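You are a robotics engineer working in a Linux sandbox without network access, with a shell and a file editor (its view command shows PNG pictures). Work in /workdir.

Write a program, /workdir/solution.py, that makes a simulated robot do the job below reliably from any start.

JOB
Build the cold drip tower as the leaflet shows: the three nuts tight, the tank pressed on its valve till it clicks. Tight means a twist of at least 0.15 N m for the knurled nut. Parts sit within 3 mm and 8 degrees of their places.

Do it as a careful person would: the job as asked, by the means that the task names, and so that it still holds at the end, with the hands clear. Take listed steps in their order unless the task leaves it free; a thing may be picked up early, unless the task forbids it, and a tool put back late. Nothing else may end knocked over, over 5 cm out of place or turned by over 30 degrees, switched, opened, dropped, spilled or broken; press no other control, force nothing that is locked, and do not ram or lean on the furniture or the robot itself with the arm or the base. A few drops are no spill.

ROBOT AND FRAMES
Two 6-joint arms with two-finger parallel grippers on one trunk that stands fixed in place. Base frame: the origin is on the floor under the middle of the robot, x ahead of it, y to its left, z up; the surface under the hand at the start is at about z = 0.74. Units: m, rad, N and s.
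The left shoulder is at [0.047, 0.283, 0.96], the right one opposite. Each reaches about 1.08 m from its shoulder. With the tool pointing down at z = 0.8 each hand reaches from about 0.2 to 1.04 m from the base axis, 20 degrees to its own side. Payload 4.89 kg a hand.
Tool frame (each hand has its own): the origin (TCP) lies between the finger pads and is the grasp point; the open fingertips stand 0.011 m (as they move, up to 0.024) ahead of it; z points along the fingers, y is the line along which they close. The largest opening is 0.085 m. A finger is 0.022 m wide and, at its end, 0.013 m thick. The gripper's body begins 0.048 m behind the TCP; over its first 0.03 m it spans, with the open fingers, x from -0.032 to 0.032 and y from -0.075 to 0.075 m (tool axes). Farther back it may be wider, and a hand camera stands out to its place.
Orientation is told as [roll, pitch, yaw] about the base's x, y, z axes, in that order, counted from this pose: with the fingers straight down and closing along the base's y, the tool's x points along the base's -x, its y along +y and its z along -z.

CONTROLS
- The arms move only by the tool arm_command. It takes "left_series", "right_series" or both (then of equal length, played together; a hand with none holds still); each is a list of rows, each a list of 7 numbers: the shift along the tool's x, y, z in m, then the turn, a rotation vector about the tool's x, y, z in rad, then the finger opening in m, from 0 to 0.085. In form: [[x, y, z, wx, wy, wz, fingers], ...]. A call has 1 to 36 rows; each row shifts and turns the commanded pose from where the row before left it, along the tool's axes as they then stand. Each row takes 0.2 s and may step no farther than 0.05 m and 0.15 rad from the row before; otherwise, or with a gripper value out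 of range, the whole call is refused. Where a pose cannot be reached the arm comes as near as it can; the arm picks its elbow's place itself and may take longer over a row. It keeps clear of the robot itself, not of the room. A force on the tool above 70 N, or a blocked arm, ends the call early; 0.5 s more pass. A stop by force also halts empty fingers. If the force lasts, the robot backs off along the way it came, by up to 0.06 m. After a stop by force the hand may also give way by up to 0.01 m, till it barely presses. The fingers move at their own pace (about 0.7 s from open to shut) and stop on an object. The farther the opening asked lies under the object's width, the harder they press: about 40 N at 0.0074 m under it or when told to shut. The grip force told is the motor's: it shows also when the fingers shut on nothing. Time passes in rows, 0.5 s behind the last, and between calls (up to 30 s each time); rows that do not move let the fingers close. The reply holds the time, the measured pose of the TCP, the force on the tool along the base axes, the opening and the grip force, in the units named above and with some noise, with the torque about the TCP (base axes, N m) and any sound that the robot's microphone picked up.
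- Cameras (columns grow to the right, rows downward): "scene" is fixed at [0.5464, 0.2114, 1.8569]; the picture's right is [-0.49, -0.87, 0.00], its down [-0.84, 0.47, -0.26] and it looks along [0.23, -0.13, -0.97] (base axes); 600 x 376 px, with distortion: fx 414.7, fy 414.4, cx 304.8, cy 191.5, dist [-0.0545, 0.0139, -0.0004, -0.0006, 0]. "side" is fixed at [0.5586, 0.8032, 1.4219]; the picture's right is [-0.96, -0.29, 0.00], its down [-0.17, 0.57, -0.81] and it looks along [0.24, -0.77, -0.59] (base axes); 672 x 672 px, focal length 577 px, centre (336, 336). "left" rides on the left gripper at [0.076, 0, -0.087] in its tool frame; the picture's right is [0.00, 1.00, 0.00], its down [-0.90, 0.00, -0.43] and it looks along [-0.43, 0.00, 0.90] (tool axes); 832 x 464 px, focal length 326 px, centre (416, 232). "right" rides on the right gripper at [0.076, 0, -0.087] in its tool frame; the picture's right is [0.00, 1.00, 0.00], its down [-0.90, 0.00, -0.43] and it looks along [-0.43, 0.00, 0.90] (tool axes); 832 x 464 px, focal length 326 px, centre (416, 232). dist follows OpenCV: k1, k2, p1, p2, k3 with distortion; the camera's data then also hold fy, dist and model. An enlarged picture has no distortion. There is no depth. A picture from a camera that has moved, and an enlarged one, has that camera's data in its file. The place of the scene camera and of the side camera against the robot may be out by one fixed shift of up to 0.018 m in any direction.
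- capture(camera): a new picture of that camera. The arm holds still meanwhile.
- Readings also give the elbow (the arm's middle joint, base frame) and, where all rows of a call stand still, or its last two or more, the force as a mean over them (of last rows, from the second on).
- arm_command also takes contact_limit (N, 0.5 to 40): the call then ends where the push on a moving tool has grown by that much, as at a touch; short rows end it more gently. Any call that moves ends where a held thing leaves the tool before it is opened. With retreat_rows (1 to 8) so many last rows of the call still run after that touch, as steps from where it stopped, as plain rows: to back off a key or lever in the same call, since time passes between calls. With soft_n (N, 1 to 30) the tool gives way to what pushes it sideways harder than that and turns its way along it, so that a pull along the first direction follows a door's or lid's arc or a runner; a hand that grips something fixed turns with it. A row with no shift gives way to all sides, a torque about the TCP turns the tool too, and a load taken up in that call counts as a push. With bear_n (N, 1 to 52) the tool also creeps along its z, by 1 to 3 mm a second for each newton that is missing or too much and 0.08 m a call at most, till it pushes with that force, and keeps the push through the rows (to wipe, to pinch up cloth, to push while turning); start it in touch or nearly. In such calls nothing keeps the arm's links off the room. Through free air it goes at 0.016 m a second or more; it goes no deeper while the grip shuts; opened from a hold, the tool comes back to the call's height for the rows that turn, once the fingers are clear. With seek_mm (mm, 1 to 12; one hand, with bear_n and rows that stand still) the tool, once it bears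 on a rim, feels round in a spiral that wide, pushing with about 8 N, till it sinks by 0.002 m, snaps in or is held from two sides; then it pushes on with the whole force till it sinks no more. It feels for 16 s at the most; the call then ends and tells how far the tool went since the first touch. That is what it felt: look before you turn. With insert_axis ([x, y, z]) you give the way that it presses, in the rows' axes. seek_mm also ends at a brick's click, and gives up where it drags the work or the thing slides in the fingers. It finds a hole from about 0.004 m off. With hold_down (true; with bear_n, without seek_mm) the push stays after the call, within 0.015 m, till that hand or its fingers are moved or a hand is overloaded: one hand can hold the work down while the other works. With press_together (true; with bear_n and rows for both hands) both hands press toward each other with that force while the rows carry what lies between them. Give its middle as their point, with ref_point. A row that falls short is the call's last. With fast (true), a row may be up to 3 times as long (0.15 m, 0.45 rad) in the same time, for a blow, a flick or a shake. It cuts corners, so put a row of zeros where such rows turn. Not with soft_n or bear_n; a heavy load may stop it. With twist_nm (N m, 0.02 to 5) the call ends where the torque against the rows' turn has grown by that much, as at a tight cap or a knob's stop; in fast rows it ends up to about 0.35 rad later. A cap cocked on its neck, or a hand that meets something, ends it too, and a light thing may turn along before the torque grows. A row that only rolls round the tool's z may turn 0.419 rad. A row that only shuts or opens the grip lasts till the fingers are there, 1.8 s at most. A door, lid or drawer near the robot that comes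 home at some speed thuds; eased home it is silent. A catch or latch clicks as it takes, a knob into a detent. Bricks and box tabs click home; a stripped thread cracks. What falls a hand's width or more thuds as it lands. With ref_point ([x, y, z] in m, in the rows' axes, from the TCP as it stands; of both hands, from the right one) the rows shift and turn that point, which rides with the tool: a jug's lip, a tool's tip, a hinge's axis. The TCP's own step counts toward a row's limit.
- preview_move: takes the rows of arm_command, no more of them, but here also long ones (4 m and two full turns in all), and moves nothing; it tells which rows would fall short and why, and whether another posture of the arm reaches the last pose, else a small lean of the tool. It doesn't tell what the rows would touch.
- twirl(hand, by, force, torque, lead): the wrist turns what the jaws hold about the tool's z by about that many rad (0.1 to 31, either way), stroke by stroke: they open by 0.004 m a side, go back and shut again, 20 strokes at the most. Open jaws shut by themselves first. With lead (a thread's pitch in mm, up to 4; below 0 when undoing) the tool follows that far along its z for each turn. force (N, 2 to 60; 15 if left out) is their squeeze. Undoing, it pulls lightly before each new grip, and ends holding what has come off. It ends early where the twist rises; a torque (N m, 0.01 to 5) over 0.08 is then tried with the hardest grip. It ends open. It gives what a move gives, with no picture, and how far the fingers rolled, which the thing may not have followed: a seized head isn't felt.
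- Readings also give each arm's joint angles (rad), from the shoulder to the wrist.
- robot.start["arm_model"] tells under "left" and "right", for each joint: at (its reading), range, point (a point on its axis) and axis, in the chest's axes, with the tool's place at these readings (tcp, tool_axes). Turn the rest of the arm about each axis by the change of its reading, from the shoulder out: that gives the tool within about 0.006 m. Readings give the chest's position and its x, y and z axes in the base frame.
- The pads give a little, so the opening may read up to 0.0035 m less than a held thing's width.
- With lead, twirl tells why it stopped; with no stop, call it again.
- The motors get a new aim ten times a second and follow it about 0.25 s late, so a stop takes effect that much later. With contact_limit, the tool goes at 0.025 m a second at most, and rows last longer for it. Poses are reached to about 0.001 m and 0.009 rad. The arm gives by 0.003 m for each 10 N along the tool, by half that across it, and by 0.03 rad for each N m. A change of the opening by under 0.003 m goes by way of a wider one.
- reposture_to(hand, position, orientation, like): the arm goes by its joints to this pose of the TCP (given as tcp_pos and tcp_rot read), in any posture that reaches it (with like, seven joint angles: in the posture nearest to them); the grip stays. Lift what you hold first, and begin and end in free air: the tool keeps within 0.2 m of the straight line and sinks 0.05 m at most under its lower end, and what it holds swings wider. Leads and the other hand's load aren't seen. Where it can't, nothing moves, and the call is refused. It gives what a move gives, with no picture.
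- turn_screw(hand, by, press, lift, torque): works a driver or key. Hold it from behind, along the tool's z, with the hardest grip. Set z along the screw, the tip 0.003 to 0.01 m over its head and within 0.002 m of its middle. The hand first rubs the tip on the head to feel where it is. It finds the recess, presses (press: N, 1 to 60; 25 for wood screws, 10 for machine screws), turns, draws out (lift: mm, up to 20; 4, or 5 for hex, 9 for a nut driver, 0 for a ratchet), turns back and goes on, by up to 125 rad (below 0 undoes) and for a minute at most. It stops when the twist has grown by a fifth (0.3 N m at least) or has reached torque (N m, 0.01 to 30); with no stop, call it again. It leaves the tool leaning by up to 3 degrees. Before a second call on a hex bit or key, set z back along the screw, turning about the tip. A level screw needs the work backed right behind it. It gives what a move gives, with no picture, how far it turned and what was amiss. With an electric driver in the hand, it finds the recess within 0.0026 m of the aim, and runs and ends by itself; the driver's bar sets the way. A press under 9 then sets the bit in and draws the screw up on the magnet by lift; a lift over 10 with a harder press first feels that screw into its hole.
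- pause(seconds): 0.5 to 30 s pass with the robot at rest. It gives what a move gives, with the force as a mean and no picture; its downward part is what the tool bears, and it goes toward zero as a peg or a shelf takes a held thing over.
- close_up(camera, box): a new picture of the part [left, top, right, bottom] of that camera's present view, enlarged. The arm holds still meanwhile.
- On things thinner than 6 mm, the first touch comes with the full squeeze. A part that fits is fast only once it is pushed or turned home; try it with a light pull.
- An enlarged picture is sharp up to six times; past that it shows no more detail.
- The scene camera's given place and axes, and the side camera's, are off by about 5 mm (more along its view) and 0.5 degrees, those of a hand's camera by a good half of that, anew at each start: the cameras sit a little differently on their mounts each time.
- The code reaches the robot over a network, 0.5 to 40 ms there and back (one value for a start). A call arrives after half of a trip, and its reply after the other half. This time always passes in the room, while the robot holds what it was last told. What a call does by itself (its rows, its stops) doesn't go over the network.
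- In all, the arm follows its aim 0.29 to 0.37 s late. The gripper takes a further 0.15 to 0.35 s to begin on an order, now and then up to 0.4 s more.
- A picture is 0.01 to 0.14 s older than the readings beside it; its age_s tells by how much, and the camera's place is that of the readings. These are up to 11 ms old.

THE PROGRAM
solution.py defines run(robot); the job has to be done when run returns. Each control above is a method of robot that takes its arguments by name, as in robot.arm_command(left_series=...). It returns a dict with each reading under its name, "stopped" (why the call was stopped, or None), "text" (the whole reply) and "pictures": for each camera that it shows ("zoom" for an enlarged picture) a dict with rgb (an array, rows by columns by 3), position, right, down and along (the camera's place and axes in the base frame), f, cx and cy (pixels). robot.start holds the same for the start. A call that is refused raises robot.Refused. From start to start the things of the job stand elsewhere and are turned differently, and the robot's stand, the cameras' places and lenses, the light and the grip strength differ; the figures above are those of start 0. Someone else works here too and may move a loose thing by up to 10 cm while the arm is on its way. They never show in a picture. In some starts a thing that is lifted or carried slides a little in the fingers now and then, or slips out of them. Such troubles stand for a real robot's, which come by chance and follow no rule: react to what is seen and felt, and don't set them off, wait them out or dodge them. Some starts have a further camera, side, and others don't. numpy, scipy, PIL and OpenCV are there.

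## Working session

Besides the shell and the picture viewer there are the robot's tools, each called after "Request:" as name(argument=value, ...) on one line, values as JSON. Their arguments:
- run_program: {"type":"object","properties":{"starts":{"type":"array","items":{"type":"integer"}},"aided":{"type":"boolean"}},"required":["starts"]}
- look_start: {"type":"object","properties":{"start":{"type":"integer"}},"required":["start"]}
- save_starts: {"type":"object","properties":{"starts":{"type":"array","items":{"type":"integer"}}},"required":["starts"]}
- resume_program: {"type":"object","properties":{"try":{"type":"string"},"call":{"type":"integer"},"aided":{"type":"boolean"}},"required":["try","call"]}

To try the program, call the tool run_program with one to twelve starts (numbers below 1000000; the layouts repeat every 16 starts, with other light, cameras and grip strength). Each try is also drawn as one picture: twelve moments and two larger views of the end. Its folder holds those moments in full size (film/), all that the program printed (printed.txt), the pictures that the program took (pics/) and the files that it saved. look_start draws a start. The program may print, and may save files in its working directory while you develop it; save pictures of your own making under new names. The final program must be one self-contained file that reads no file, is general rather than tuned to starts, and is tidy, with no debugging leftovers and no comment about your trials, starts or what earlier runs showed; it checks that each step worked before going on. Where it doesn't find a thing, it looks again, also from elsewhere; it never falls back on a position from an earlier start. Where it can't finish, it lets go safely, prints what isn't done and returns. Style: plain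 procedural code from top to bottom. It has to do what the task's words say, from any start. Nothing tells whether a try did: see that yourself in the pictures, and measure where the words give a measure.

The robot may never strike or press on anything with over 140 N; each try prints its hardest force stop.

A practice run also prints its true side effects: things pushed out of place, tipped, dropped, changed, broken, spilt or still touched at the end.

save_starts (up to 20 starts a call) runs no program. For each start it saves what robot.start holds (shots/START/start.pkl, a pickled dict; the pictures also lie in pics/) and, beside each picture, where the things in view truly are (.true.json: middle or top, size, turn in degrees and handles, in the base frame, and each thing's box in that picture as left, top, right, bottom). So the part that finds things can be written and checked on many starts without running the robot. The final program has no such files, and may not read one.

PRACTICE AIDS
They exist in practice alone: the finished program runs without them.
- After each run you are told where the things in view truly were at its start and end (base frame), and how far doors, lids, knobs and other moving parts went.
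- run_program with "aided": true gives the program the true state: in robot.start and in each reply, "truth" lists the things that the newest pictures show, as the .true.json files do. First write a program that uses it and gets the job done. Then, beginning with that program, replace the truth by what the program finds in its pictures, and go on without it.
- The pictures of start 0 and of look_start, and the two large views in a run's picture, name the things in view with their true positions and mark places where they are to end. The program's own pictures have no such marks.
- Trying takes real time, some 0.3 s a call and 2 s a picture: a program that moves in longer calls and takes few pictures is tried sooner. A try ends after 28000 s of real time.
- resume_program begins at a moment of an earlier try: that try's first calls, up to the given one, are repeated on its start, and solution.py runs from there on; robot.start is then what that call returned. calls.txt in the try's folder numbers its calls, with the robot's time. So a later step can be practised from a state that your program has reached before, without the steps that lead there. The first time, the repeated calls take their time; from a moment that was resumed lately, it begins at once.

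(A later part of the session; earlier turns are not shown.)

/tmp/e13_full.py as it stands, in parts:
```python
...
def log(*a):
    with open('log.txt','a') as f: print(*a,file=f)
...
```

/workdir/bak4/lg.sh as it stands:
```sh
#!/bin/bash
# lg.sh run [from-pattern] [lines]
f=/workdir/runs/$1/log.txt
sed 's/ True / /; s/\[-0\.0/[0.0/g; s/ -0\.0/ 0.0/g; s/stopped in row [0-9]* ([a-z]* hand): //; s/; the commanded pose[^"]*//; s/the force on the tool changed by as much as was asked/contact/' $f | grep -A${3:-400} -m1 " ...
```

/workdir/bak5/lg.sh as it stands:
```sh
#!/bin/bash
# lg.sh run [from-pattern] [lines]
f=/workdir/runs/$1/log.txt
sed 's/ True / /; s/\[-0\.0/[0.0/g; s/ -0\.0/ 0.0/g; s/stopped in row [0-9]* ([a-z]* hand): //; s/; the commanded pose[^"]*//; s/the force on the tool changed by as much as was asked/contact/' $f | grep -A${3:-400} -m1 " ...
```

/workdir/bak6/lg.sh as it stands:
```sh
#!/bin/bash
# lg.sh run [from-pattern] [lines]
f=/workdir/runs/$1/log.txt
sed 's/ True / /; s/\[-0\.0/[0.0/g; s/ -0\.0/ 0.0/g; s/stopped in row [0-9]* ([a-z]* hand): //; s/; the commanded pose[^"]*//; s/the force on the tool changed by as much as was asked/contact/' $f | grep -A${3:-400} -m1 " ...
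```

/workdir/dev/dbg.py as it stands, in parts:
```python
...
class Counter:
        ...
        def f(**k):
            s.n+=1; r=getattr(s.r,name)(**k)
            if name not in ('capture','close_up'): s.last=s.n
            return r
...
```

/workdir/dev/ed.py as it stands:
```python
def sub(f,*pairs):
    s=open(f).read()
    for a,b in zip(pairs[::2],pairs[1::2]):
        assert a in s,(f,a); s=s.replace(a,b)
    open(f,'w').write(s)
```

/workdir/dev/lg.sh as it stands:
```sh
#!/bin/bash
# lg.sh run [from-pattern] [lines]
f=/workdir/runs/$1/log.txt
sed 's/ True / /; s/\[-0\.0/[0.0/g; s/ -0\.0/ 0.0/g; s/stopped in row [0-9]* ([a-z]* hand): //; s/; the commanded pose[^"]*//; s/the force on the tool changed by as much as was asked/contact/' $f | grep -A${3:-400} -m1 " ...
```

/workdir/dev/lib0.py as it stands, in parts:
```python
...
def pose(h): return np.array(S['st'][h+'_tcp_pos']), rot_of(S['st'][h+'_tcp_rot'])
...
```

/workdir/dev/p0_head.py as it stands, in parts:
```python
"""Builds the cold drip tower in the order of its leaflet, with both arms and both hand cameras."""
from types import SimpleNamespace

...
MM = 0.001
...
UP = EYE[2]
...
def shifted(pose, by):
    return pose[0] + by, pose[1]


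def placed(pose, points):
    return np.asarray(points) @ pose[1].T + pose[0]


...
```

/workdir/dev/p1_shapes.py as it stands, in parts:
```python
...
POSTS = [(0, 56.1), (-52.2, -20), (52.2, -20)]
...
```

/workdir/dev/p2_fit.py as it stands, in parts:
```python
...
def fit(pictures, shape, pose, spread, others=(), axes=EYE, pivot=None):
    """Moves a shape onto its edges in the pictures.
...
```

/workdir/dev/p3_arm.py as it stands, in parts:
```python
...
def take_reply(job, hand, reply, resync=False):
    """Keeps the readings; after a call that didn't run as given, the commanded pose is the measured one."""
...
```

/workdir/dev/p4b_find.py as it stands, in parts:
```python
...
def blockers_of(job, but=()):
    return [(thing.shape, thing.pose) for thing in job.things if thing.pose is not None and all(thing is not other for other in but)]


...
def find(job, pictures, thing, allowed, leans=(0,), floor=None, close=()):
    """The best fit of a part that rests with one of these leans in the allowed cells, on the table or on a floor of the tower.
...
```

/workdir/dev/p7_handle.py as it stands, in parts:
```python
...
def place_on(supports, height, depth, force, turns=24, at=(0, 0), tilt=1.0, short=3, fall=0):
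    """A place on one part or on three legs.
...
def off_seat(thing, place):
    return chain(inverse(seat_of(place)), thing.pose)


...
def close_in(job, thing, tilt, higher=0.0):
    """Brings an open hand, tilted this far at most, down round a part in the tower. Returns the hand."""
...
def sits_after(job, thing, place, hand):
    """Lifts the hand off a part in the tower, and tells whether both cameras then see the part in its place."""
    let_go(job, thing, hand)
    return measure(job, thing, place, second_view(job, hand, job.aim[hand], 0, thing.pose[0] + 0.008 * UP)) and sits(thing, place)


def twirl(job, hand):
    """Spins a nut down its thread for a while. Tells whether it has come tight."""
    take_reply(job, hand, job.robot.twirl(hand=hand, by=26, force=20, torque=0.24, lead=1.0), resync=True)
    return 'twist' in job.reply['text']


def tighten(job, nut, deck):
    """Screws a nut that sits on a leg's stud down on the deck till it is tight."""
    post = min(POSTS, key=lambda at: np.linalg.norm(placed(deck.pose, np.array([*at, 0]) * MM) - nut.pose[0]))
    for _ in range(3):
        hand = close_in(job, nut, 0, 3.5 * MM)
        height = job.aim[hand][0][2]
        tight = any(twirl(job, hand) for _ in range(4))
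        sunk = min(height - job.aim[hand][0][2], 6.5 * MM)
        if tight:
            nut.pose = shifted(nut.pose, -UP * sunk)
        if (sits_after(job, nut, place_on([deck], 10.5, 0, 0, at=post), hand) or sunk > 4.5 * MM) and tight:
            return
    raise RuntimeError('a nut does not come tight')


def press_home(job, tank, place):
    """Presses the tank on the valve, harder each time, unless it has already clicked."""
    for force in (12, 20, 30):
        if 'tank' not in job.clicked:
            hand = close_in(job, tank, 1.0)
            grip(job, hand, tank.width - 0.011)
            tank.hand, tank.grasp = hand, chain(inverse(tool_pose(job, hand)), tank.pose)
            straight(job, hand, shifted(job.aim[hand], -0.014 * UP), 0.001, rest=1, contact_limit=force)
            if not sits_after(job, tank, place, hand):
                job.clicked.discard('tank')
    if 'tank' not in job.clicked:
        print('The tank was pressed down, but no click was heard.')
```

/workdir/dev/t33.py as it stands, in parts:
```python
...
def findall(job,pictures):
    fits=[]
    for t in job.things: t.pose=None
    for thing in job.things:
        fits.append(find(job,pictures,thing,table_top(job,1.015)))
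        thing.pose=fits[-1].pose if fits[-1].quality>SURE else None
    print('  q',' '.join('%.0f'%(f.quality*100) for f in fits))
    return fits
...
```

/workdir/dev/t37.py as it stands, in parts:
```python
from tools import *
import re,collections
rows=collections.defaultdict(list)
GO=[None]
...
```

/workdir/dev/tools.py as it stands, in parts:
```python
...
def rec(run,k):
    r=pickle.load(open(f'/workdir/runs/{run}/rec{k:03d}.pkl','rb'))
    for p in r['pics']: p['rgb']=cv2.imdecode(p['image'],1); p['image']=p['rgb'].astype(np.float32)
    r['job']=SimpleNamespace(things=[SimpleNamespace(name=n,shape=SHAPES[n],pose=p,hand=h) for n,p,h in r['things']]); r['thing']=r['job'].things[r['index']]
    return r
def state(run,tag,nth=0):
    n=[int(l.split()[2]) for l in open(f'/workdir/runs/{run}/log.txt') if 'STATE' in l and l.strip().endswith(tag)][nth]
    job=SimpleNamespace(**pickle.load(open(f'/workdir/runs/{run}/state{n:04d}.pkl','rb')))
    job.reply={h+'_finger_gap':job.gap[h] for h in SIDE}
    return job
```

View /workdir/pics/m1.png

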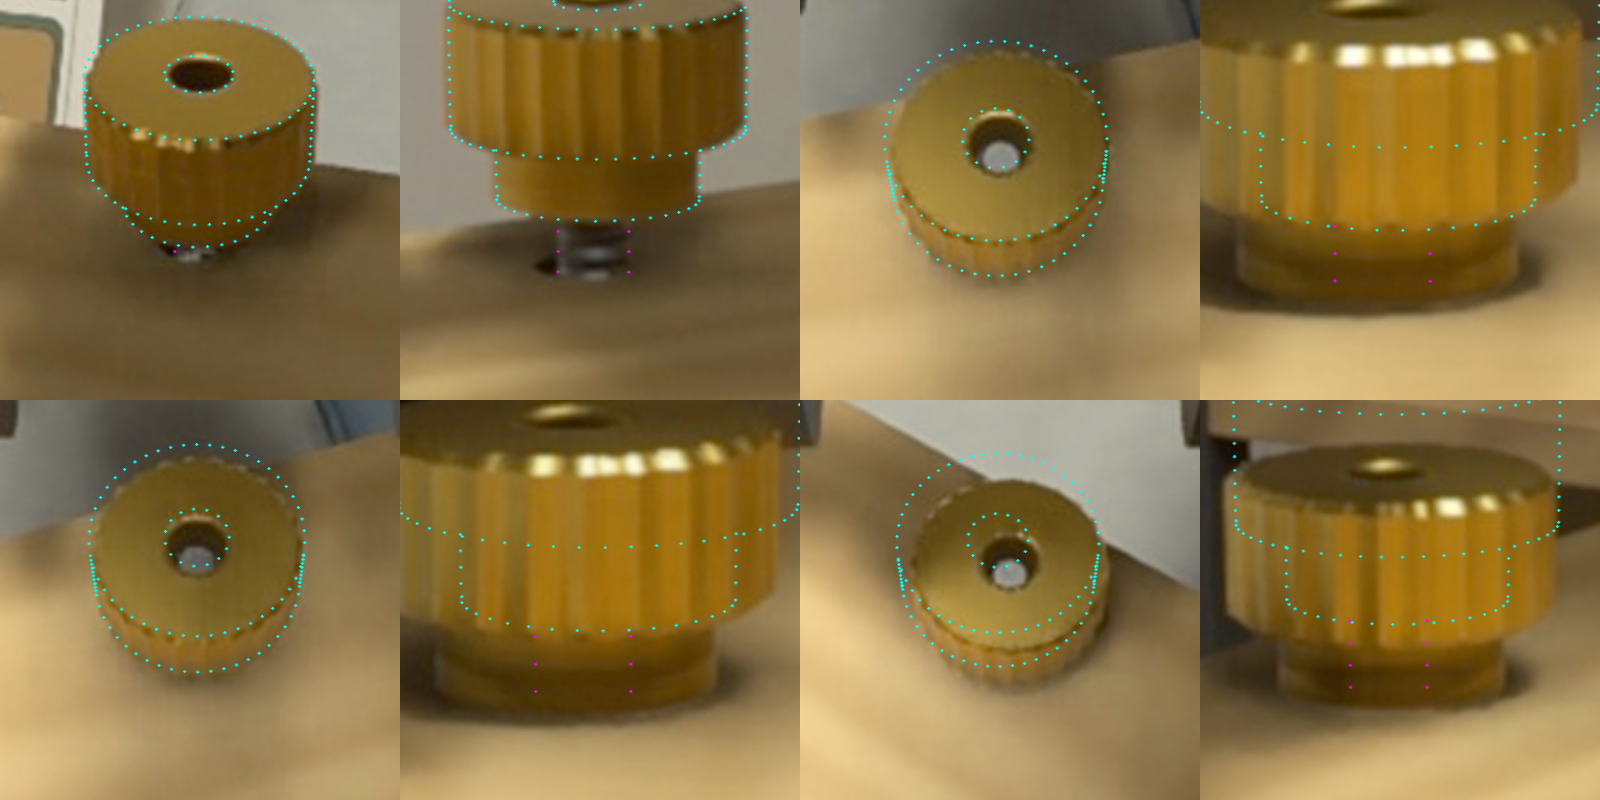

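```bash
cd /workdir/dev; python3 - <<'E'
s=open('p7_handle.py').read()
a=s.index('def twirl'); b=s.index('def press_home')
s=s[:a]+'''def twirl(job, hand):
    """Spins a nut down its thread. Returns after how many rad it came tight, or 0 if it did not."""
    rolled = 0
    for _ in range(4):
        take_reply(job, hand, job.robot.twirl(hand=hand, by=26, force=20, torque=0.24, lead=1.0), resync=True)
        rolled += sum(float(number) for number in re.findall(r'fingers rolled: (\\d+\\.?\\d*)', job.reply['text']))
        if 'twist' in job.reply['text']:
            return max(rolled, 0.1)
    return 0


def tighten(job, nut, deck):
    """Screws a nut that sits on a leg's stud down till it is tight, and is seen on the deck or has run its five turns."""
    post = min(POSTS, key=lambda at: np.linalg.norm(placed(deck.pose, np.array([*at, 0]) * MM) - nut.pose[0]))
    place = place_on([deck], 10.3, 0, 0, at=post)
    for _ in range(3):
        hand = close_in(job, nut, 0, 3.5 * MM)
        rolled = twirl(job, hand)
        if rolled:
            nut.pose = shifted(nut.pose, -UP * off_seat(nut, place)[0][2])
        if sits_after(job, nut, place, hand) and rolled or rolled > 10 * np.pi:
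            return
    raise RuntimeError('a nut does not come tight')


'''+s[b:]
open('p7_handle.py','w').write(s)
from ed import sub
sub('p0_head.py','from types import','import re\nfrom types import')
E
./lg.sh 036_start248 "MOVE dark leg" 75 210
```

```text
 163 == MOVE dark leg [928.9 -84.8 745.8] y89.9 l0.0 to [792.3 176.1 759.5] y-89.9 l0.0
 170   hover d99 d99 d [-2.1 0.1 0.0] l0.0 TRUE[1.2 -0.3 -0.8] y-90 l0
 184   pick right tilt 30 w10  gap 0.01 21.1
 192   meas8 H78 b90 moved [1.4 -0.3 3.4] seat moved [-0.3 0.1 -0.5] off [1.1 -0.6 32.6] y0.7 l0.6 TRUE[0.0 0.3 -13.6] y-90 l0
 197   meas9 H86 b89 moved [0.1 0.0 0.2] seat moved [0.0 -0.2 -0.1] off [0.2 0.3 16.7] y0.0 l0.1 TRUE[-0.1 -0.3 -13.6] y-90 l1
 204   lower [0.3 0.0 14.6] from [0.0 -0.4 16.0] F [0.9, 0.3, 1.3] stop
 205   meas10 H82 b88 moved [0.2 0.5 -1.7] seat moved [0.1 0.3 0.1] off [-0.2 0.1 17.7] y0.5 l0.5 TRUE[-0.8 -0.5 -11.6] y-90 l1
 208   meas11 H85 b89 moved [0.4 -0.1 1.2] seat moved [0.0 -0.1 0.0] off [0.2 0.0 17.7] y0.1 l0.1 TRUE[-0.3 -0.3 -12.7] y-91 l1
 215   lower [1.0 0.8 14.0] from [-0.2 0.0 16.4] F [1.3, 0.1, 1.3] stop
 216   meas12 H80 b91 moved [-0.5 -0.1 -3.5] seat moved [-0.1 -0.1 0.0] off [-0.1 -0.1 16.2] y0.4 l0.0 TRUE[0.1 -0.1 -9.1] y-91 l0
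 222   meas13 H78 b87 moved [-0.2 -1.1 2.0] seat moved [-0.1 -0.1 0.0] off [0.3 0.2 17.9] y0.3 l0.8 TRUE[-0.2 0.7 -11.8] y-91 l1
 232   lower [1.1 1.0 12.4] from [-0.1 0.9 16.7] F [0.7, -0.9, 1.3] stop
 233   meas14 H78 b91 moved [-0.2 -0.6 -1.7] seat moved [0.0 0.2 0.1] off [0.3 0.0 17.4] y-0.3 l0.7 TRUE[-0.3 0.7 -9.4] y-92 l0
 239   meas15 H76 b90 moved [-0.5 1.2 1.3] seat moved [0.0 0.1 0.2] off [0.2 -0.3 17.7] y0.1 l1.1 TRUE[0.8 -1.1 -10.8] y-92 l1
 246   lower [1.2 0.0 11.5] from [0.6 -1.2 16.4] F [1.0, 0.5, -0.1] stop
 247   meas16 H79 b88 moved [-0.3 0.6 -1.4] seat moved [-0.1 -0.2 -0.3] off [0.3 -0.3 17.8] y-0.0 l0.6 TRUE[-0.2 -0.9 -9.6] y-91 l1
 252   meas17 H83 b90 moved [1.1 -0.2 1.5] seat moved [0.1 0.0 0.1] off [0.2 0.2 17.8] y0.2 l0.2 TRUE[-0.3 0.6 -10.7] y-91 l1
 260   lower [-1.2 1.0 12.2] from [-1.5 -0.1 16.6] F [0.1, 0.2, 1.3] stop
 262   meas18 H82 b88 moved [1.3 -0.6 2.3] seat moved [-0.1 0.0 0.0] off [-0.1 -0.1 21.8] y0.4 l0.6 TRUE[-0.8 -0.1 -13.7] y-91 l1
 266   meas19 H84 b88 moved [-1.0 -0.4 0.0] seat moved [0.0 0.0 0.1] off [0.0 0.1 16.5] y0.2 l0.4 TRUE[0.0 0.7 -13.5] y-92 l0
 279   lower [1.3 0.8 14.2] from [0.2 0.8 17.3] F [0.5, -0.1, 1.8] stop
 280   meas20 H81 b91 moved [-0.1 -0.4 -3.3] seat moved [0.1 0.0 0.0] off [-0.1 0.1 16.5] y0.1 l0.4 TRUE[0.0 -0.2 -9.5] y-92 l0
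 286   meas21 H85 b89 moved [0.5 1.7 0.0] seat moved [0.0 0.1 0.0] off [0.2 -0.2 16.4] y-0.1 l0.9 TRUE[-1.2 -1.1 -10.4] y-92 l1
 296   lower [1.3 -0.3 10.9] from [-0.6 -1.3 16.5] F [0.1, -0.4, 0.7] stop
 298   meas22 H79 b87 moved [0.7 1.9 4.1] seat moved [-0.1 -0.1 -0.1] off [0.1 -0.4 23.4] y-0.3 l1.0 TRUE[-0.1 -0.7 -14.2] y-92 l1
 303   meas23 H82 b90 moved [1.1 -1.3 0.8] seat moved [0.0 0.0 0.0] off [0.0 0.3 17.9] y0.2 l1.1 TRUE[-1.0 0.6 -14.8] y-91 l2
 310   lower [1.3 1.9 15.7] from [-0.8 1.8 16.5] F [0.3, -0.8, 0.2] stop
 311   meas24 H81 b87 moved [-0.7 -1.0 -2.2] seat moved [-0.1 0.0 0.1] off [-0.1 0.0 16.7] y0.6 l0.4 TRUE[0.1 -0.1 -12.7] y-92 l0
 311   => False dark leg [791.9 176.1 775.7] y90.6 l0.4 seat [-0.1 0.0 16.7]
 311   STATE 221 dark leg
 311 == MOVE dark leg [791.9 176.1 775.7] y90.6 l0.4 to [712.0 -316.0 740.0] y90.6 l0.0
 322   meas25 H66 moved [2.3 5.0 0.0] seat moved [0.0 0.0 0.0] off [-1.8 4.1 16.8] y0.0 l2.3 TRUE[-0.2 -2.1 -12.8] y-91 l3
 326   lower [0.1 0.3 11.5] from [0.0 0.0 12.4] F [-0.1, -1.2, -0.3] stop
 329   meas26 d100 moved [-3.2 -1.1 -1.5] seat moved [0.0 0.0 0.0] off [-3.2 -1.1 -1.5] y0.0 l0.1 TRUE[-0.8 0.1 1.5] y-91 l0
 329   => dark leg [708.8 -317.1 738.5] y89.0 l0.1 seat [-3.2 -1.1 -1.5]
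 329   STATE 231 dark leg
 329 == MOVE dark leg [708.8 -317.1 738.5] y89.0 l0.1 to [791.9 176.1 759.0] y-90.0 l0.0
 331   hover d99 d99 d [0.3 0.0 0.0] l0.1 TRUE[-1.1 0.0 1.5] y-91 l0
 347   pick right tilt 30 w10  gap 0.0099 21.8
 357   meas27 H96 b88 moved [0.6 -0.2 1.1] seat moved [0.0 0.0 -0.2] off [1.4 0.1 30.7] y-0.1 l1.4 TRUE[0.7 -0.2 0.5] y-90 l1
 363   meas28 H93 b93 moved [-0.4 0.5 0.4] seat moved [0.2 0.2 0.1] off [-0.6 0.7 16.6] y0.0 l0.3 TRUE[0.5 0.0 0.5] y-90 l0
 375   lower [0.4 -0.1 0.8] from [-0.1 0.1 16.8] F [0.1, 0.2, 9.0] free
 378   meas29 d94 b92 moved [0.6 0.0 0.5] seat moved [0.0 0.1 0.0] off [0.6 -0.2 0.5] y0.1 l0.1 TRUE[-0.7 -0.3 0.5] y-90 l0
 378   => dark leg [792.7 176.3 759.5] y90.2 l0.1 seat [0.6 -0.2 0.5]
 378   STATE 265 dark leg
 378 == MOVE dark leg [928.5 -164.7 745.7] y89.9 l0.0 to [715.9 228.5 759.0] y-89.9 l0.0
 386   hover d96 d96 d [-1.0 0.1 0.0] l0.0 TRUE[0.5 -0.4 -0.7] y-90 l0
 397   pick right tilt 15 w10  gap 0.01 22.0
 408   meas30 H93 b92 moved [0.2 -0.2 -0.9] seat moved [0.3 -0.5 0.2] off [-1.1 0.1 26.8] y-0.4 l1.0 TRUE[0.9 -0.2 0.1] y-90 l1
 415   meas31 H93 b92 moved [-0.1 0.5 0.2] seat moved [0.0 0.4 0.1] off [0.3 0.2 16.7] y0.1 l0.2 TRUE[-0.5 -0.6 0.1] y-90 l0
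 430   lower [0.0 -0.2 0.4] from [0.3 -0.2 16.5] F [-0.4, -1.7, 9.5] free
 433   meas32 d94 b90 moved [0.0 -0.2 0.3] seat moved [0.0 0.0 0.0] off [0.0 -0.2 0.3] y0.2 l0.1 TRUE[-0.2 -0.2 0.4] y-90 l0
 433   => dark leg [716.2 228.2 759.6] y90.4 l0.1 seat [0.0 -0.2 0.3]
 433   STATE 299 dark leg
 433 == MOVE dark leg [928.6 -244.6 745.7] y89.9 l0.0 to [716.4 124.0 759.2] y-89.9 l0.0
 442     ! travel failed right [925.2 -244.6 917.9] None
 445   hover False  d [0.0 0.0 0.0] l0.0 TRUE[-0.6 -0.4 -0.7] y-90 l0
 449   hover d96 d96 d [0.0 -1.1 0.0] l0.0 TRUE[-0.6 0.7 -0.7] y-90 l0
 461   pick right tilt 30 w10  gap 0.0103 21.8
 474   meas33 H94 b90 moved [0.8 0.1 -1.0] seat moved [0.2 0.0 0.1] off [-0.1 -1.8 28.6] y0.3 l0.5 TRUE[0.6 -0.2 0.1] y-180 l0
 481   meas34 H90 b88 moved [0.4 0.2 0.1] seat moved [-0.1 0.1 0.0] off [0.4 0.0 16.3] y0.3 l0.5 TRUE[-0.9 -0.1 0.3] y-180 l0
 491   lower [-0.2 0.2 0.7] from [0.0 -0.1 16.2] F [-1.1, -0.4, 9.6] free
 494   meas35 d95 b86 moved [-0.3 -0.3 0.4] seat moved [0.1 -0.1 -0.1] off [-0.4 -0.2 0.4] y0.1 l0.1 TRUE[-0.2 0.2 0.3] y180 l0
 494   => dark leg [716.2 123.8 759.7] y0.3 l0.1 seat [-0.4 -0.2 0.4]
 494   STATE 333 dark deck
 494 == MOVE dark deck [858.4 430.3 761.9] y-90.0 l0.1 to [736.1 176.2 859.6] y-89.9 l0.0
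 502   hover d97 d96 d [-0.9 -0.2 0.0] l0.1 TRUE[0.4 -0.1 -0.9] y-90 l0
 514   pick left tilt 0 w48  gap 0.0459 17.8
 522   meas36 H88 b88 d91 d90 d92 moved [-1.0 -1.1 -0.4] seat moved [0.2 -0.5 0.4] off [-1.7 0.2 34.6] y-1.0 l0.2 TRUE[0.3 0.4 -0.7] y-91 l0
 528   meas37 H90 b94 d93 d96 d97 moved [0.1 -0.2 -0.1] seat moved [0.1 0.1 -0.1] off [0.1 -0.4 27.1] y-0.2 l0.2 TRUE[0.3 0.5 -1.1] y-90 l0
 538   lower [-0.1 0.0 0.2] from [0.1 -0.2 26.6] F [0.2, -0.5, 0.1] stop
 542   meas38 d86 b80 b80 d85 d88 d97 moved [-0.1 0.1 0.1] seat moved [-0.2 -0.3 0.2] off [0.1 0.4 -0.1] y0.0 l0.1 TRUE[-0.4 0.0 -0.1] y-90 l0
 542   => dark deck [736.3 176.0 860.1] y-90.1 l0.1 seat [0.1 0.4 -0.1]
 542   STATE 362 cup
 542 == MOVE cup [752.5 -66.7 746.4] y0.2 l1.0 to [736.3 176.0 845.8] y-90.1 l0.0
 550   hover c92 c93 d [-0.9 -0.9 0.0] l0.2 TRUE[0.4 -0.4 -1.4] y1 l0
```

```bash
cd /workdir/dev; cat > t39.py <<'E'
from tools import *
import re,time
def mm(v,n=1): return '['+' '.join('%.*f'%(n,x*1000) for x in np.ravel(v))+']'
n=0;t0=time.time()
for d in sorted(sum([glob.glob('/workdir/runs/%s*'%n_) for n_ in sys.argv[1:]],[])):
    run=os.path.basename(d)
    for l in open(d+'/log.txt'):
        m=re.search(r'meas(\d+) (True|False) H(\d+)',l)
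        if not m or int(m[3])>=90: continue
        r=rec(run,int(m[1])); job=r['job']; th=r['thing']
        for t,p in zip(job.things,r['before']): t.pose=p
        centre,axes=r['pics'][0]['tool']; spread=[2.5*MM,0.7*MM,3*MM,0.02,0.08,0.03]
        fs=[fit(r['pics'],th.shape,shifted(th.pose,-UP*s*MM),spread,blockers_of(job,[th]),axes,centre) for s in (0,7,14)]
        n+=1; k=int(np.argmax([f.quality for f in fs])); dz=fs[k].pose[0]-fs[0].pose[0]
        if k and np.linalg.norm(dz)>1.5*MM: print(run,m[1],th.name,[round(f.quality,2) for f in fs],mm(dz),l[l.find('TRUE'):].strip() if 'TRUE' in l else '',flush=True)
print(n,time.time()-t0)
E
python3 t39.py 036_start24[0-5] 034 > /tmp/a.txt & python3 t39.py 036_start24[6-9] 036_start25 032_start21 > /tmp/b.txt; wait; cat /tmp/a.txt /tmp/b.txt
```

```text
034_start225 44 nut [np.float64(0.86), np.float64(0.88), np.float64(0.7)] [2.2 -0.9 -1.1] 
034_start230 12 dark leg [np.float64(0.82), np.float64(0.89), np.float64(0.7)] [0.3 -0.1 -3.7] TRUE[-0.0 0.3 0.1] y-90 l1
034_start230 18 cup [np.float64(0.76), np.float64(0.79), np.float64(0.6)] [-1.6 1.6 0.5] TRUE[-0.8 1.0 -0.2] y178 l1
034_start230 63 plate [np.float64(0.65), np.float64(0.66), np.float64(0.55)] [-1.7 2.4 0.7] TRUE[0.1 0.6 0.4] y-152 l1
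034_start230 69 plate [np.float64(0.66), np.float64(0.68), np.float64(0.5)] [-1.5 2.3 0.5] TRUE[-0.1 1.2 0.0] y-152 l1
034_start230 73 plate [np.float64(0.68), np.float64(0.68), np.float64(0.49)] [-1.8 2.2 0.5] TRUE[0.1 1.0 0.2] y-152 l1
034_start230 74 plate [np.float64(0.63), np.float64(0.66), np.float64(0.47)] [-1.7 2.1 0.5] TRUE[0.6 1.5 -0.2] y-152 l1
034_start230 78 plate [np.float64(0.63), np.float64(0.69), np.float64(0.54)] [-1.6 2.1 0.8] TRUE[0.2 1.4 -0.7] y-152 l2
034_start230 82 plate [np.float64(0.71), np.float64(0.72), np.float64(0.54)] [-1.0 1.4 -0.4] TRUE[-0.6 0.6 -0.6] y-151 l1
034_start230 86 plate [np.float64(0.62), np.float64(0.62), np.float64(0.5)] [-0.7 1.4 0.2] TRUE[0.2 1.2 -0.7] y-151 l2
034_start231 36 pale deck [np.float64(0.73), np.float64(0.77), np.float64(0.47)] [-2.1 -0.2 0.4] TRUE[0.2 -0.1 0.4] y-88 l0
036_start240 32 pale leg [np.float64(0.71), np.float64(0.94), np.float64(0.94)] [0.7 -0.2 -8.7] TRUE[1.0 -0.9 -9.2] y-92 l1
036_start242 3 carafe [np.float64(0.49), np.float64(0.58), np.float64(0.85)] [3.1 -4.6 -22.8] TRUE[0.2 -1.7 -23.4] y-61 l5
036_start242 4 carafe [np.float64(0.51), np.float64(0.55), np.float64(0.73)] [2.4 -3.7 -16.1] TRUE[0.3 -1.8 -23.2] y-60 l5
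036_start242 5 carafe [np.float64(0.54), np.float64(0.56), np.float64(0.71)] [3.0 -2.6 -15.7] TRUE[0.6 -2.2 -23.2] y-61 l5
036_start242 6 carafe [np.float64(0.49), np.float64(0.87), np.float64(0.85)] [5.9 0.7 -14.6] TRUE[0.4 1.8 -18.7] y-109 l3
036_start242 7 carafe [np.float64(0.48), np.float64(0.87), np.float64(0.87)] [5.8 0.7 -14.7] TRUE[0.7 1.3 -18.6] y-109 l3
036_start242 8 carafe [np.float64(0.45), np.float64(0.87), np.float64(0.87)] [6.0 0.8 -14.6] TRUE[1.1 1.5 -18.5] y-109 l3
371 202.6532678604126
032_start211 39 pale deck [np.float64(0.73), np.float64(0.77), np.float64(0.38)] [-2.9 -0.1 0.4] TRUE[-0.2 0.1 0.6] y-87 l0
036_start248 8 dark leg [np.float64(0.8), np.float64(0.91), np.float64(0.91)] [0.0 -0.1 -13.2] TRUE[-0.0 0.3 -13.6] y-90 l0
036_start248 9 dark leg [np.float64(0.9), np.float64(0.93), np.float64(0.93)] [0.3 0.0 -14.8] TRUE[-0.1 -0.3 -13.6] y-90 l1
036_start248 10 dark leg [np.float64(0.89), np.float64(0.94), np.float64(0.94)] [0.3 -0.2 -11.6] TRUE[-0.8 -0.5 -11.6] y-90 l1
036_start248 11 dark leg [np.float64(0.86), np.float64(0.94), np.float64(0.92)] [0.1 -0.0 -12.6] TRUE[-0.3 -0.3 -12.7] y-91 l1
036_start248 12 dark leg [np.float64(0.85), np.float64(0.93), np.float64(0.93)] [0.2 -0.1 -10.9] TRUE[0.1 -0.1 -9.1] y-91 l0
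036_start248 13 dark leg [np.float64(0.84), np.float64(0.92), np.float64(0.92)] [-0.0 -0.1 -12.4] TRUE[-0.2 0.7 -11.8] y-91 l1
036_start248 14 dark leg [np.float64(0.8), np.float64(0.93), np.float64(0.94)] [-0.3 -0.1 -9.8] TRUE[-0.3 0.7 -9.4] y-92 l0
036_start248 15 dark leg [np.float64(0.74), np.float64(0.9), np.float64(0.91)] [-0.2 0.1 -12.6] TRUE[0.8 -1.1 -10.8] y-92 l1
036_start248 16 dark leg [np.float64(0.82), np.float64(0.93), np.float64(0.93)] [0.0 0.0 -9.5] TRUE[-0.2 -0.9 -9.6] y-91 l1
036_start248 17 dark leg [np.float64(0.84), np.float64(0.95), np.float64(0.95)] [0.2 -0.2 -11.0] TRUE[-0.3 0.6 -10.7] y-91 l1
036_start248 18 dark leg [np.float64(0.83), np.float64(0.95), np.float64(0.95)] [0.4 -0.2 -13.0] TRUE[-0.8 -0.1 -13.7] y-91 l1
036_start248 19 dark leg [np.float64(0.82), np.float64(0.92), np.float64(0.91)] [0.3 -0.0 -14.3] TRUE[0.0 0.7 -13.5] y-92 l0
036_start248 20 dark leg [np.float64(0.82), np.float64(0.93), np.float64(0.93)] [0.3 -0.2 -10.9] TRUE[0.0 -0.2 -9.5] y-92 l0
036_start248 21 dark leg [np.float64(0.83), np.float64(0.93), np.float64(0.92)] [0.1 0.1 -12.6] TRUE[-1.2 -1.1 -10.4] y-92 l1
036_start248 22 dark leg [np.float64(0.83), np.float64(0.95), np.float64(0.95)] [0.2 0.4 -13.8] TRUE[-0.1 -0.7 -14.2] y-92 l1
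036_start248 23 dark leg [np.float64(0.81), np.float64(0.92), np.float64(0.94)] [0.4 -0.1 -14.5] TRUE[-1.0 0.6 -14.8] y-91 l2
036_start248 24 dark leg [np.float64(0.8), np.float64(0.93), np.float64(0.93)] [0.1 -0.2 -12.0] TRUE[0.1 -0.1 -12.7] y-92 l0
036_start248 25 dark leg [np.float64(0.73), np.float64(0.95), np.float64(0.95)] [0.3 0.6 -14.8] TRUE[-0.2 -2.1 -12.8] y-91 l3
036_start249 42 nut [np.float64(0.77), np.float64(0.77), np.float64(0.62)] [5.7 -1.1 -3.8] 
320 190.16547870635986
```

```bash
cd /workdir/dev; ./lg.sh 036_start242 "MOVE carafe" 26 210;  grep -B4 -A8 "meas32 " ../runs/036_start240/log.txt | cut -c1-200; grep -h "look_again\|left the tool\|travel failed\|watch failed\|False" ../runs/036_*/log.txt | grep -v "meas4[234] F" | cut -c1-150
```

```text
  89 == MOVE carafe [785.1 -353.9 745.7] y0.0 l0.7 to [771.5 68.1 759.9] y-89.9 l0.0
  95   hover c87 c86 d [-0.8 0.9 0.0] l0.2 TRUE[0.8 0.0 -0.7] y-90 l0
 107   pick right tilt 0 w58  gap 0.058 20.6
 115   meas3 False H46 moved [0.0 0.0 0.0] seat moved [0.0 0.0 0.0] off [1.3 -2.4 25.5] y0.0 l0.9 TRUE[0.2 -1.7 -23.4] y-61 l5
 124   meas4 False H43 moved [0.0 0.0 0.0] seat moved [0.0 0.0 0.0] off [1.2 -1.2 25.3] y0.0 l0.8 TRUE[0.3 -1.8 -23.2] y-60 l5
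 133   meas5 False H48 moved [0.0 0.0 0.0] seat moved [0.0 0.0 0.0] off [0.9 -0.9 25.3] y0.0 l0.7 TRUE[0.6 -2.2 -23.2] y-61 l5
 133   => False carafe [772.4 67.2 785.2] y30.1 l0.7 seat [0.9 -0.9 25.3]
 133   STATE 63 carafe
 133 == MOVE carafe [772.4 67.2 785.2] y30.1 l0.7 to [724.0 -436.0 740.0] y30.1 l0.0
 142   meas6 False H51 moved [0.0 0.0 0.0] seat moved [0.0 0.0 0.0] off [0.6 0.2 17.7] y0.0 l0.3 TRUE[0.4 1.8 -18.7] y-109 l3
 144   meas7 False H50 moved [0.0 0.0 0.0] seat moved [0.0 0.0 0.0] off [0.3 -0.3 17.6] y0.0 l0.4 TRUE[0.7 1.3 -18.6] y-109 l3
 146   meas8 False H44 moved [0.0 0.0 0.0] seat moved [0.0 0.0 0.0] off [-0.1 -0.5 17.5] y0.0 l0.4 TRUE[1.1 1.5 -18.5] y-109 l3
 150   lower [0.5 -1.6 11.5] from [1.5 0.2 13.6] F [-0.8, 0.0, -0.6] stop
 153   meas9 c81 moved [-0.1 -1.8 -0.3] seat moved [0.0 0.0 0.0] off [-0.1 -1.8 -0.3] y0.0 l0.3 TRUE[0.1 -0.2 0.3] y-110 l0
 153   => carafe [723.9 -437.8 739.7] y-14.9 l0.3 seat [-0.1 -1.8 -0.3]
 153   STATE 77 carafe
 153 == MOVE carafe [723.9 -437.8 739.7] y-14.9 l0.3 to [771.5 68.1 759.9] y-89.9 l0.0
 155   hover c86 c87 d [0.4 -0.1 0.0] l0.3 TRUE[-0.3 -0.1 0.3] y-110 l0
 166   pick right tilt 0 w58  gap 0.0579 20.6
 175   meas10 H77 b84 moved [-1.0 -0.5 0.0] seat moved [-0.3 0.1 -0.3] off [-1.3 -0.1 21.0] y0.0 l0.3 TRUE[1.1 -0.1 -0.7] y-65 l1
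 181   meas11 H80 b84 moved [0.0 0.0 0.0] seat moved [0.1 -0.1 0.0] off [-0.3 0.4 9.0] y0.0 l0.4 TRUE[1.0 0.5 -0.6] y-65 l1
 190   lower [-0.6 -0.7 0.3] from [0.1 -0.5 8.4] F [-0.4, -1.6, 1.4] stop
 194   meas12 c78 b85 moved [-0.4 -0.4 0.2] seat moved [0.0 0.1 -0.1] off [-0.4 -0.5 0.3] y0.0 l0.2 TRUE[0.2 0.3 0.2] y-65 l0
 194   => carafe [770.8 67.7 759.8] y30.2 l0.2 seat [-0.4 -0.5 0.3]
 194   STATE 107 dark leg
 194 == MOVE dark leg [927.9 -185.6 745.4] y90.1 l0.0 to [827.3 68.5 759.6] y-89.7 l0.0
 201   hover d97 d97 d [-0.6 0.4 0.0] l0.1 TRUE[0.7 0.2 -0.4] y-90 l0
 571   STATE 344 pale leg
 571 == MOVE pale leg [851.5 -260.8 746.0] y92.5 l0.0 to [750.8 132.3 870.0] y90.2 l0.0
 578   hover True p97 p97 d [-0.6 -0.1 0.0] l0.1 TRUE[1.0 -0.1 -1.0] y-88 l0
 589   pick True right tilt 15 w20  gap 0.0195 23.8
 599   meas32 True H66 d92 d78 d78 moved [0.3 0.1 -2.0] seat moved [0.3 0.1 0.0] off [-0.2 0.5 26.2] y-0.0 l0.8 TRUE[1.0 -0.9 -9.2] y-92 l1
 604   meas33 True H97 d91 d96 moved [-0.1 -0.2 -8.3] seat moved [-0.0 -0.1 -0.1] off [-0.3 0.2 8.4] y-0.1 l0.2 TRUE[0.2 -0.5 -0.2] y-92 l0
 613   lower [0.1 -0.1 0.2] from [0.3 0.1 16.2] F [-0.8, -0.1, 10.1] free
 618   meas34 True p94 d93 d95 moved [0.2 -0.1 0.3] seat moved [0.3 0.1 -0.2] off [-0.0 -0.2 0.4] y0.0 l0.1 TRUE[0.7 -0.2 -0.1] y-92 l0
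 618   => True pale leg [751.3 132.2 870.1] y90.0 l0.1 seat [-0.0 -0.2 0.4]
 618   STATE 372 pale leg
 618 == MOVE pale leg [855.3 -341.1 746.1] y92.5 l0.0 to [751.6 28.6 870.3] y90.3 l0.0
 626   hover True p98 p96 d [-1.0 -0.0 0.0] l0.2 TRUE[0.7 0.1 -1.1] y-88 l0
 641   pick True right tilt 0 w20  gap 0.0196 22.2
 446   pick False left tilt 0 w14  gap 0.0318 0.0
 487   look_again plate p0 p0 p93 p69 p74 p78 [658.1 -2.5 740.3] y-0.0 l0.2
 487   hover False  d [19.0 -95.1 -1.2] l0.2 TRUE[0.9 -0.5 -0.3] y171 l0
 988     ! travel failed right [520.0 -360.0 1050.0] None
 115   meas3 False H46 moved [0.0 0.0 0.0] seat moved [0.0 0.0 0.0] off [1.3 -2.4 25.5] y0.0 l0.9 TRUE[0.2 -1.7 -23.4] y-61 l5
 124   meas4 False H43 moved [0.0 0.0 0.0] seat moved [0.0 0.0 0.0] off [1.2 -1.2 25.3] y0.0 l0.8 TRUE[0.3 -1.8 -23.2] y-60 l5
 133   meas5 False H48 moved [0.0 0.0 0.0] seat moved [0.0 0.0 0.0] off [0.9 -0.9 25.3] y0.0 l0.7 TRUE[0.6 -2.2 -23.2] y-61 l5
 133   => False carafe [772.4 67.2 785.2] y30.1 l0.7 seat [0.9 -0.9 25.3]
 142   meas6 False H51 moved [0.0 0.0 0.0] seat moved [0.0 0.0 0.0] off [0.6 0.2 17.7] y0.0 l0.3 TRUE[0.4 1.8 -18.7] y-109 l3
 144   meas7 False H50 moved [0.0 0.0 0.0] seat moved [0.0 0.0 0.0] off [0.3 -0.3 17.6] y0.0 l0.4 TRUE[0.7 1.3 -18.6] y-109 l3
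 146   meas8 False H44 moved [0.0 0.0 0.0] seat moved [0.0 0.0 0.0] off [-0.1 -0.5 17.5] y0.0 l0.4 TRUE[1.1 1.5 -18.5] y-109 l3
 446     ! right ['stopped in row 22 (right hand): the held thing left the tool; the commanded pose is now the measured one']
 446     ! travel failed right [767.8 66.4 993.1] stopped in row 22 (right hand): the held thing left the tool; the commanded pose is now the measured
 602   look_again sieve s55 s22 s27 s13 s61 s31 s33 s34 s69 s36 s47 s29 s85 s0 s53 s0 s53 s22 s22 s25 s58 s76 s73 s86 [783.1 -2.9 776.7] y86.8 l127.5
 602   => False sieve [783.1 -2.9 776.7] y86.8 l127.5 seat [11.2 -71.8 -72.6]
 602   => False sieve [783.1 -2.9 776.7] y86.8 l127.5 seat [59.1 421.1 36.7]
 602   => False sieve [783.1 -2.9 776.7] y86.8 l127.5 seat [59.1 481.1 36.7]
 602   => False sieve [783.1 -2.9 776.7] y86.8 l127.5 seat [71.1 -490.9 31.7]
 602   => False sieve [783.1 -2.9 776.7] y86.8 l127.5 seat [95.1 349.1 31.7]
 602   => False sieve [783.1 -2.9 776.7] y86.8 l127.5 seat [119.1 421.1 36.7]
 602   => False sieve [783.1 -2.9 776.7] y86.8 l127.5 seat [-0.9 421.1 36.7]
 602   => False sieve [783.1 -2.9 776.7] y86.8 l127.5 seat [11.1 -490.9 31.7]
 602   => False sieve [783.1 -2.9 776.7] y86.8 l127.5 seat [119.1 481.1 36.7]
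 638   => False sieve [748.0 -424.0 764.0] y-48.0 l104.0 seat [-23.9 -492.9 -85.3]
1435   pick False left tilt 17 w24  gap 0.0343 0.0
  77     ! left ['stopped in row 6 (left hand): the held thing left the tool; the commanded pose is now the measured one']
  77     ! travel failed left [796.0 128.1 791.1] stopped in row 6 (left hand): the held thing left the tool; the commanded pose is now the measured o
 117   look_again base b94 b63 b84 b87 [791.4 100.9 739.9] y-94.7 l0.0
 532   => False pale leg [865.9 -134.4 746.2] y90.0 l0.0 seat [13.7 -263.6 -123.8]
 742   pick False left tilt 45 w62  gap 0.0661 0.0
 631     ! left ['heard: thud', 'stopped in row 15 (left hand): the held thing left the tool; the commanded pose is now the measured one']
 631     ! travel failed left [778.1 53.1 1018.4] stopped in row 15 (left hand): the held thing left the tool; the commanded pose is now the measured 
 673   look_again pale deck p92 p60 p96 p99 [766.5 323.7 761.1] y-83.9 l0.2
1502     ! travel failed right [711.6 -444.2 820.8] None
1504   hover False  d [0.0 0.0 0.0] l1.6 TRUE[0.1 -1.2 1.2] y4 l0
1298     ! travel failed right [652.0 -141.3 1023.9] None
1434   look_again lid l2 l2 l94 l64 l81 l75 [829.4 -338.7 739.4] y0.0 l0.7
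1434   hover False  d [-63.3 54.3 -0.6] l0.7 TRUE[-0.4 -0.3 0.6] y-112 l0
 311   => False dark leg [791.9 176.1 775.7] y90.6 l0.4 seat [-0.1 0.0 16.7]
 442     ! travel failed right [925.2 -244.6 917.9] None
 445   hover False  d [0.0 0.0 0.0] l0.0 TRUE[-0.6 -0.4 -0.7] y-90 l0
 106     ! right ['stopped in row 4 (right hand): the held thing left the tool; the commanded pose is now the measured one']
 455   pick False left tilt 0 w14  gap 0.0324 0.0
 144     ! left ['stopped in row 3 (left hand): the held thing left the tool; the commanded pose is now the measured one']
 144     ! travel failed left [679.1 -24.9 794.1] stopped in row 3 (left hand): the held thing left the tool; the commanded pose is now the measured o
 182   look_again base b93 b86 b92 b88 [982.3 -9.8 739.0] y12.4 l0.1
 209     ! left ['stopped in row 5 (left hand): the held thing left the tool; the commanded pose is now the measured one']
 209     ! travel failed left [679.5 -24.6 795.1] stopped in row 5 (left hand): the held thing left the tool; the commanded pose is now the measured o
 247   look_again base b94 b89 b91 b92 [976.8 -19.4 739.2] y7.1 l0.1
 272     ! left ['stopped in row 4 (left hand): the held thing left the tool; the commanded pose is now the measured one']
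 272     ! travel failed left [678.5 -25.5 794.9] stopped in row 4 (left hand): the held thing left the tool; the commanded pose is now the measured o
 312   look_again base b94 b78 b91 b86 [976.7 -28.6 739.3] y1.0 l0.2
 342     ! right ['stopped in row 5 (right hand): the held thing left the tool; the commanded pose is now the measured one']
 342     ! travel failed right [669.2 -22.1 797.5] stopped in row 5 (right hand): the held thing left the tool; the commanded pose is now the measured
 387   look_again base b95 b84 b86 b90 [675.6 -23.9 739.4] y-90.3 l0.1
 947     ! right ['stopped in row 10 (right hand): the held thing left the tool; the commanded pose is now the measured one']
 949   pick False right tilt 45 w62  gap 0.0667 0.0
1473     ! left ['heard: thud', 'stopped in row 11 (left hand): the held thing left the tool; the commanded pose is now the measured one']
1473     ! travel failed left [656.4 -79.8 1019.3] stopped in row 11 (left hand): the held thing left the tool; the commanded pose is now the measured
1511   look_again nut n90 n71 n66 n69 [978.4 83.6 755.8] y180.0 l178.4
1511   => False nut [978.4 83.6 755.8] y180.0 l178.4 seat [320.0 164.5 -216.4]
1511   => False nut [978.4 83.6 755.8] y180.0 l178.4 seat [254.4 -128.4 10.8]
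1511   => False nut [978.4 83.6 755.8] y180.0 l178.4 seat [254.4 -248.4 10.8]
1511   => False nut [978.4 83.6 755.8] y180.0 l178.4 seat [254.4 327.6 10.8]
1511   => False nut [978.4 83.6 755.8] y180.0 l178.4 seat [218.4 -176.4 10.8]
1511   => False nut [978.4 83.6 755.8] y180.0 l178.4 seat [254.4 -404.4 10.8]
1511   => False nut [978.4 83.6 755.8] y180.0 l178.4 seat [290.4 -176.4 10.8]
1511   => False nut [978.4 83.6 755.8] y180.0 l178.4 seat [254.4 519.6 15.8]
1511   => False nut [978.4 83.6 755.8] y180.0 l178.4 seat [194.4 -236.4 10.8]
 105   look_again base b17 b13 b93 b80 b84 b85 [699.1 38.0 739.4] y6.6 l0.3
 105   hover False  d [-70.8 -20.5 -1.2] l0.3 TRUE[-0.2 0.6 0.6] y7 l0
 664     ! left ['stopped in row 6 (left hand): the held thing left the tool; the commanded pose is now the measured one']
 664     ! travel failed left [729.5 16.3 1019.8] stopped in row 6 (left hand): the held thing left the tool; the commanded pose is now the measured o
 704   look_again pale deck p93 p59 p96 p98 [707.3 337.8 760.4] y-78.8 l0.5
```

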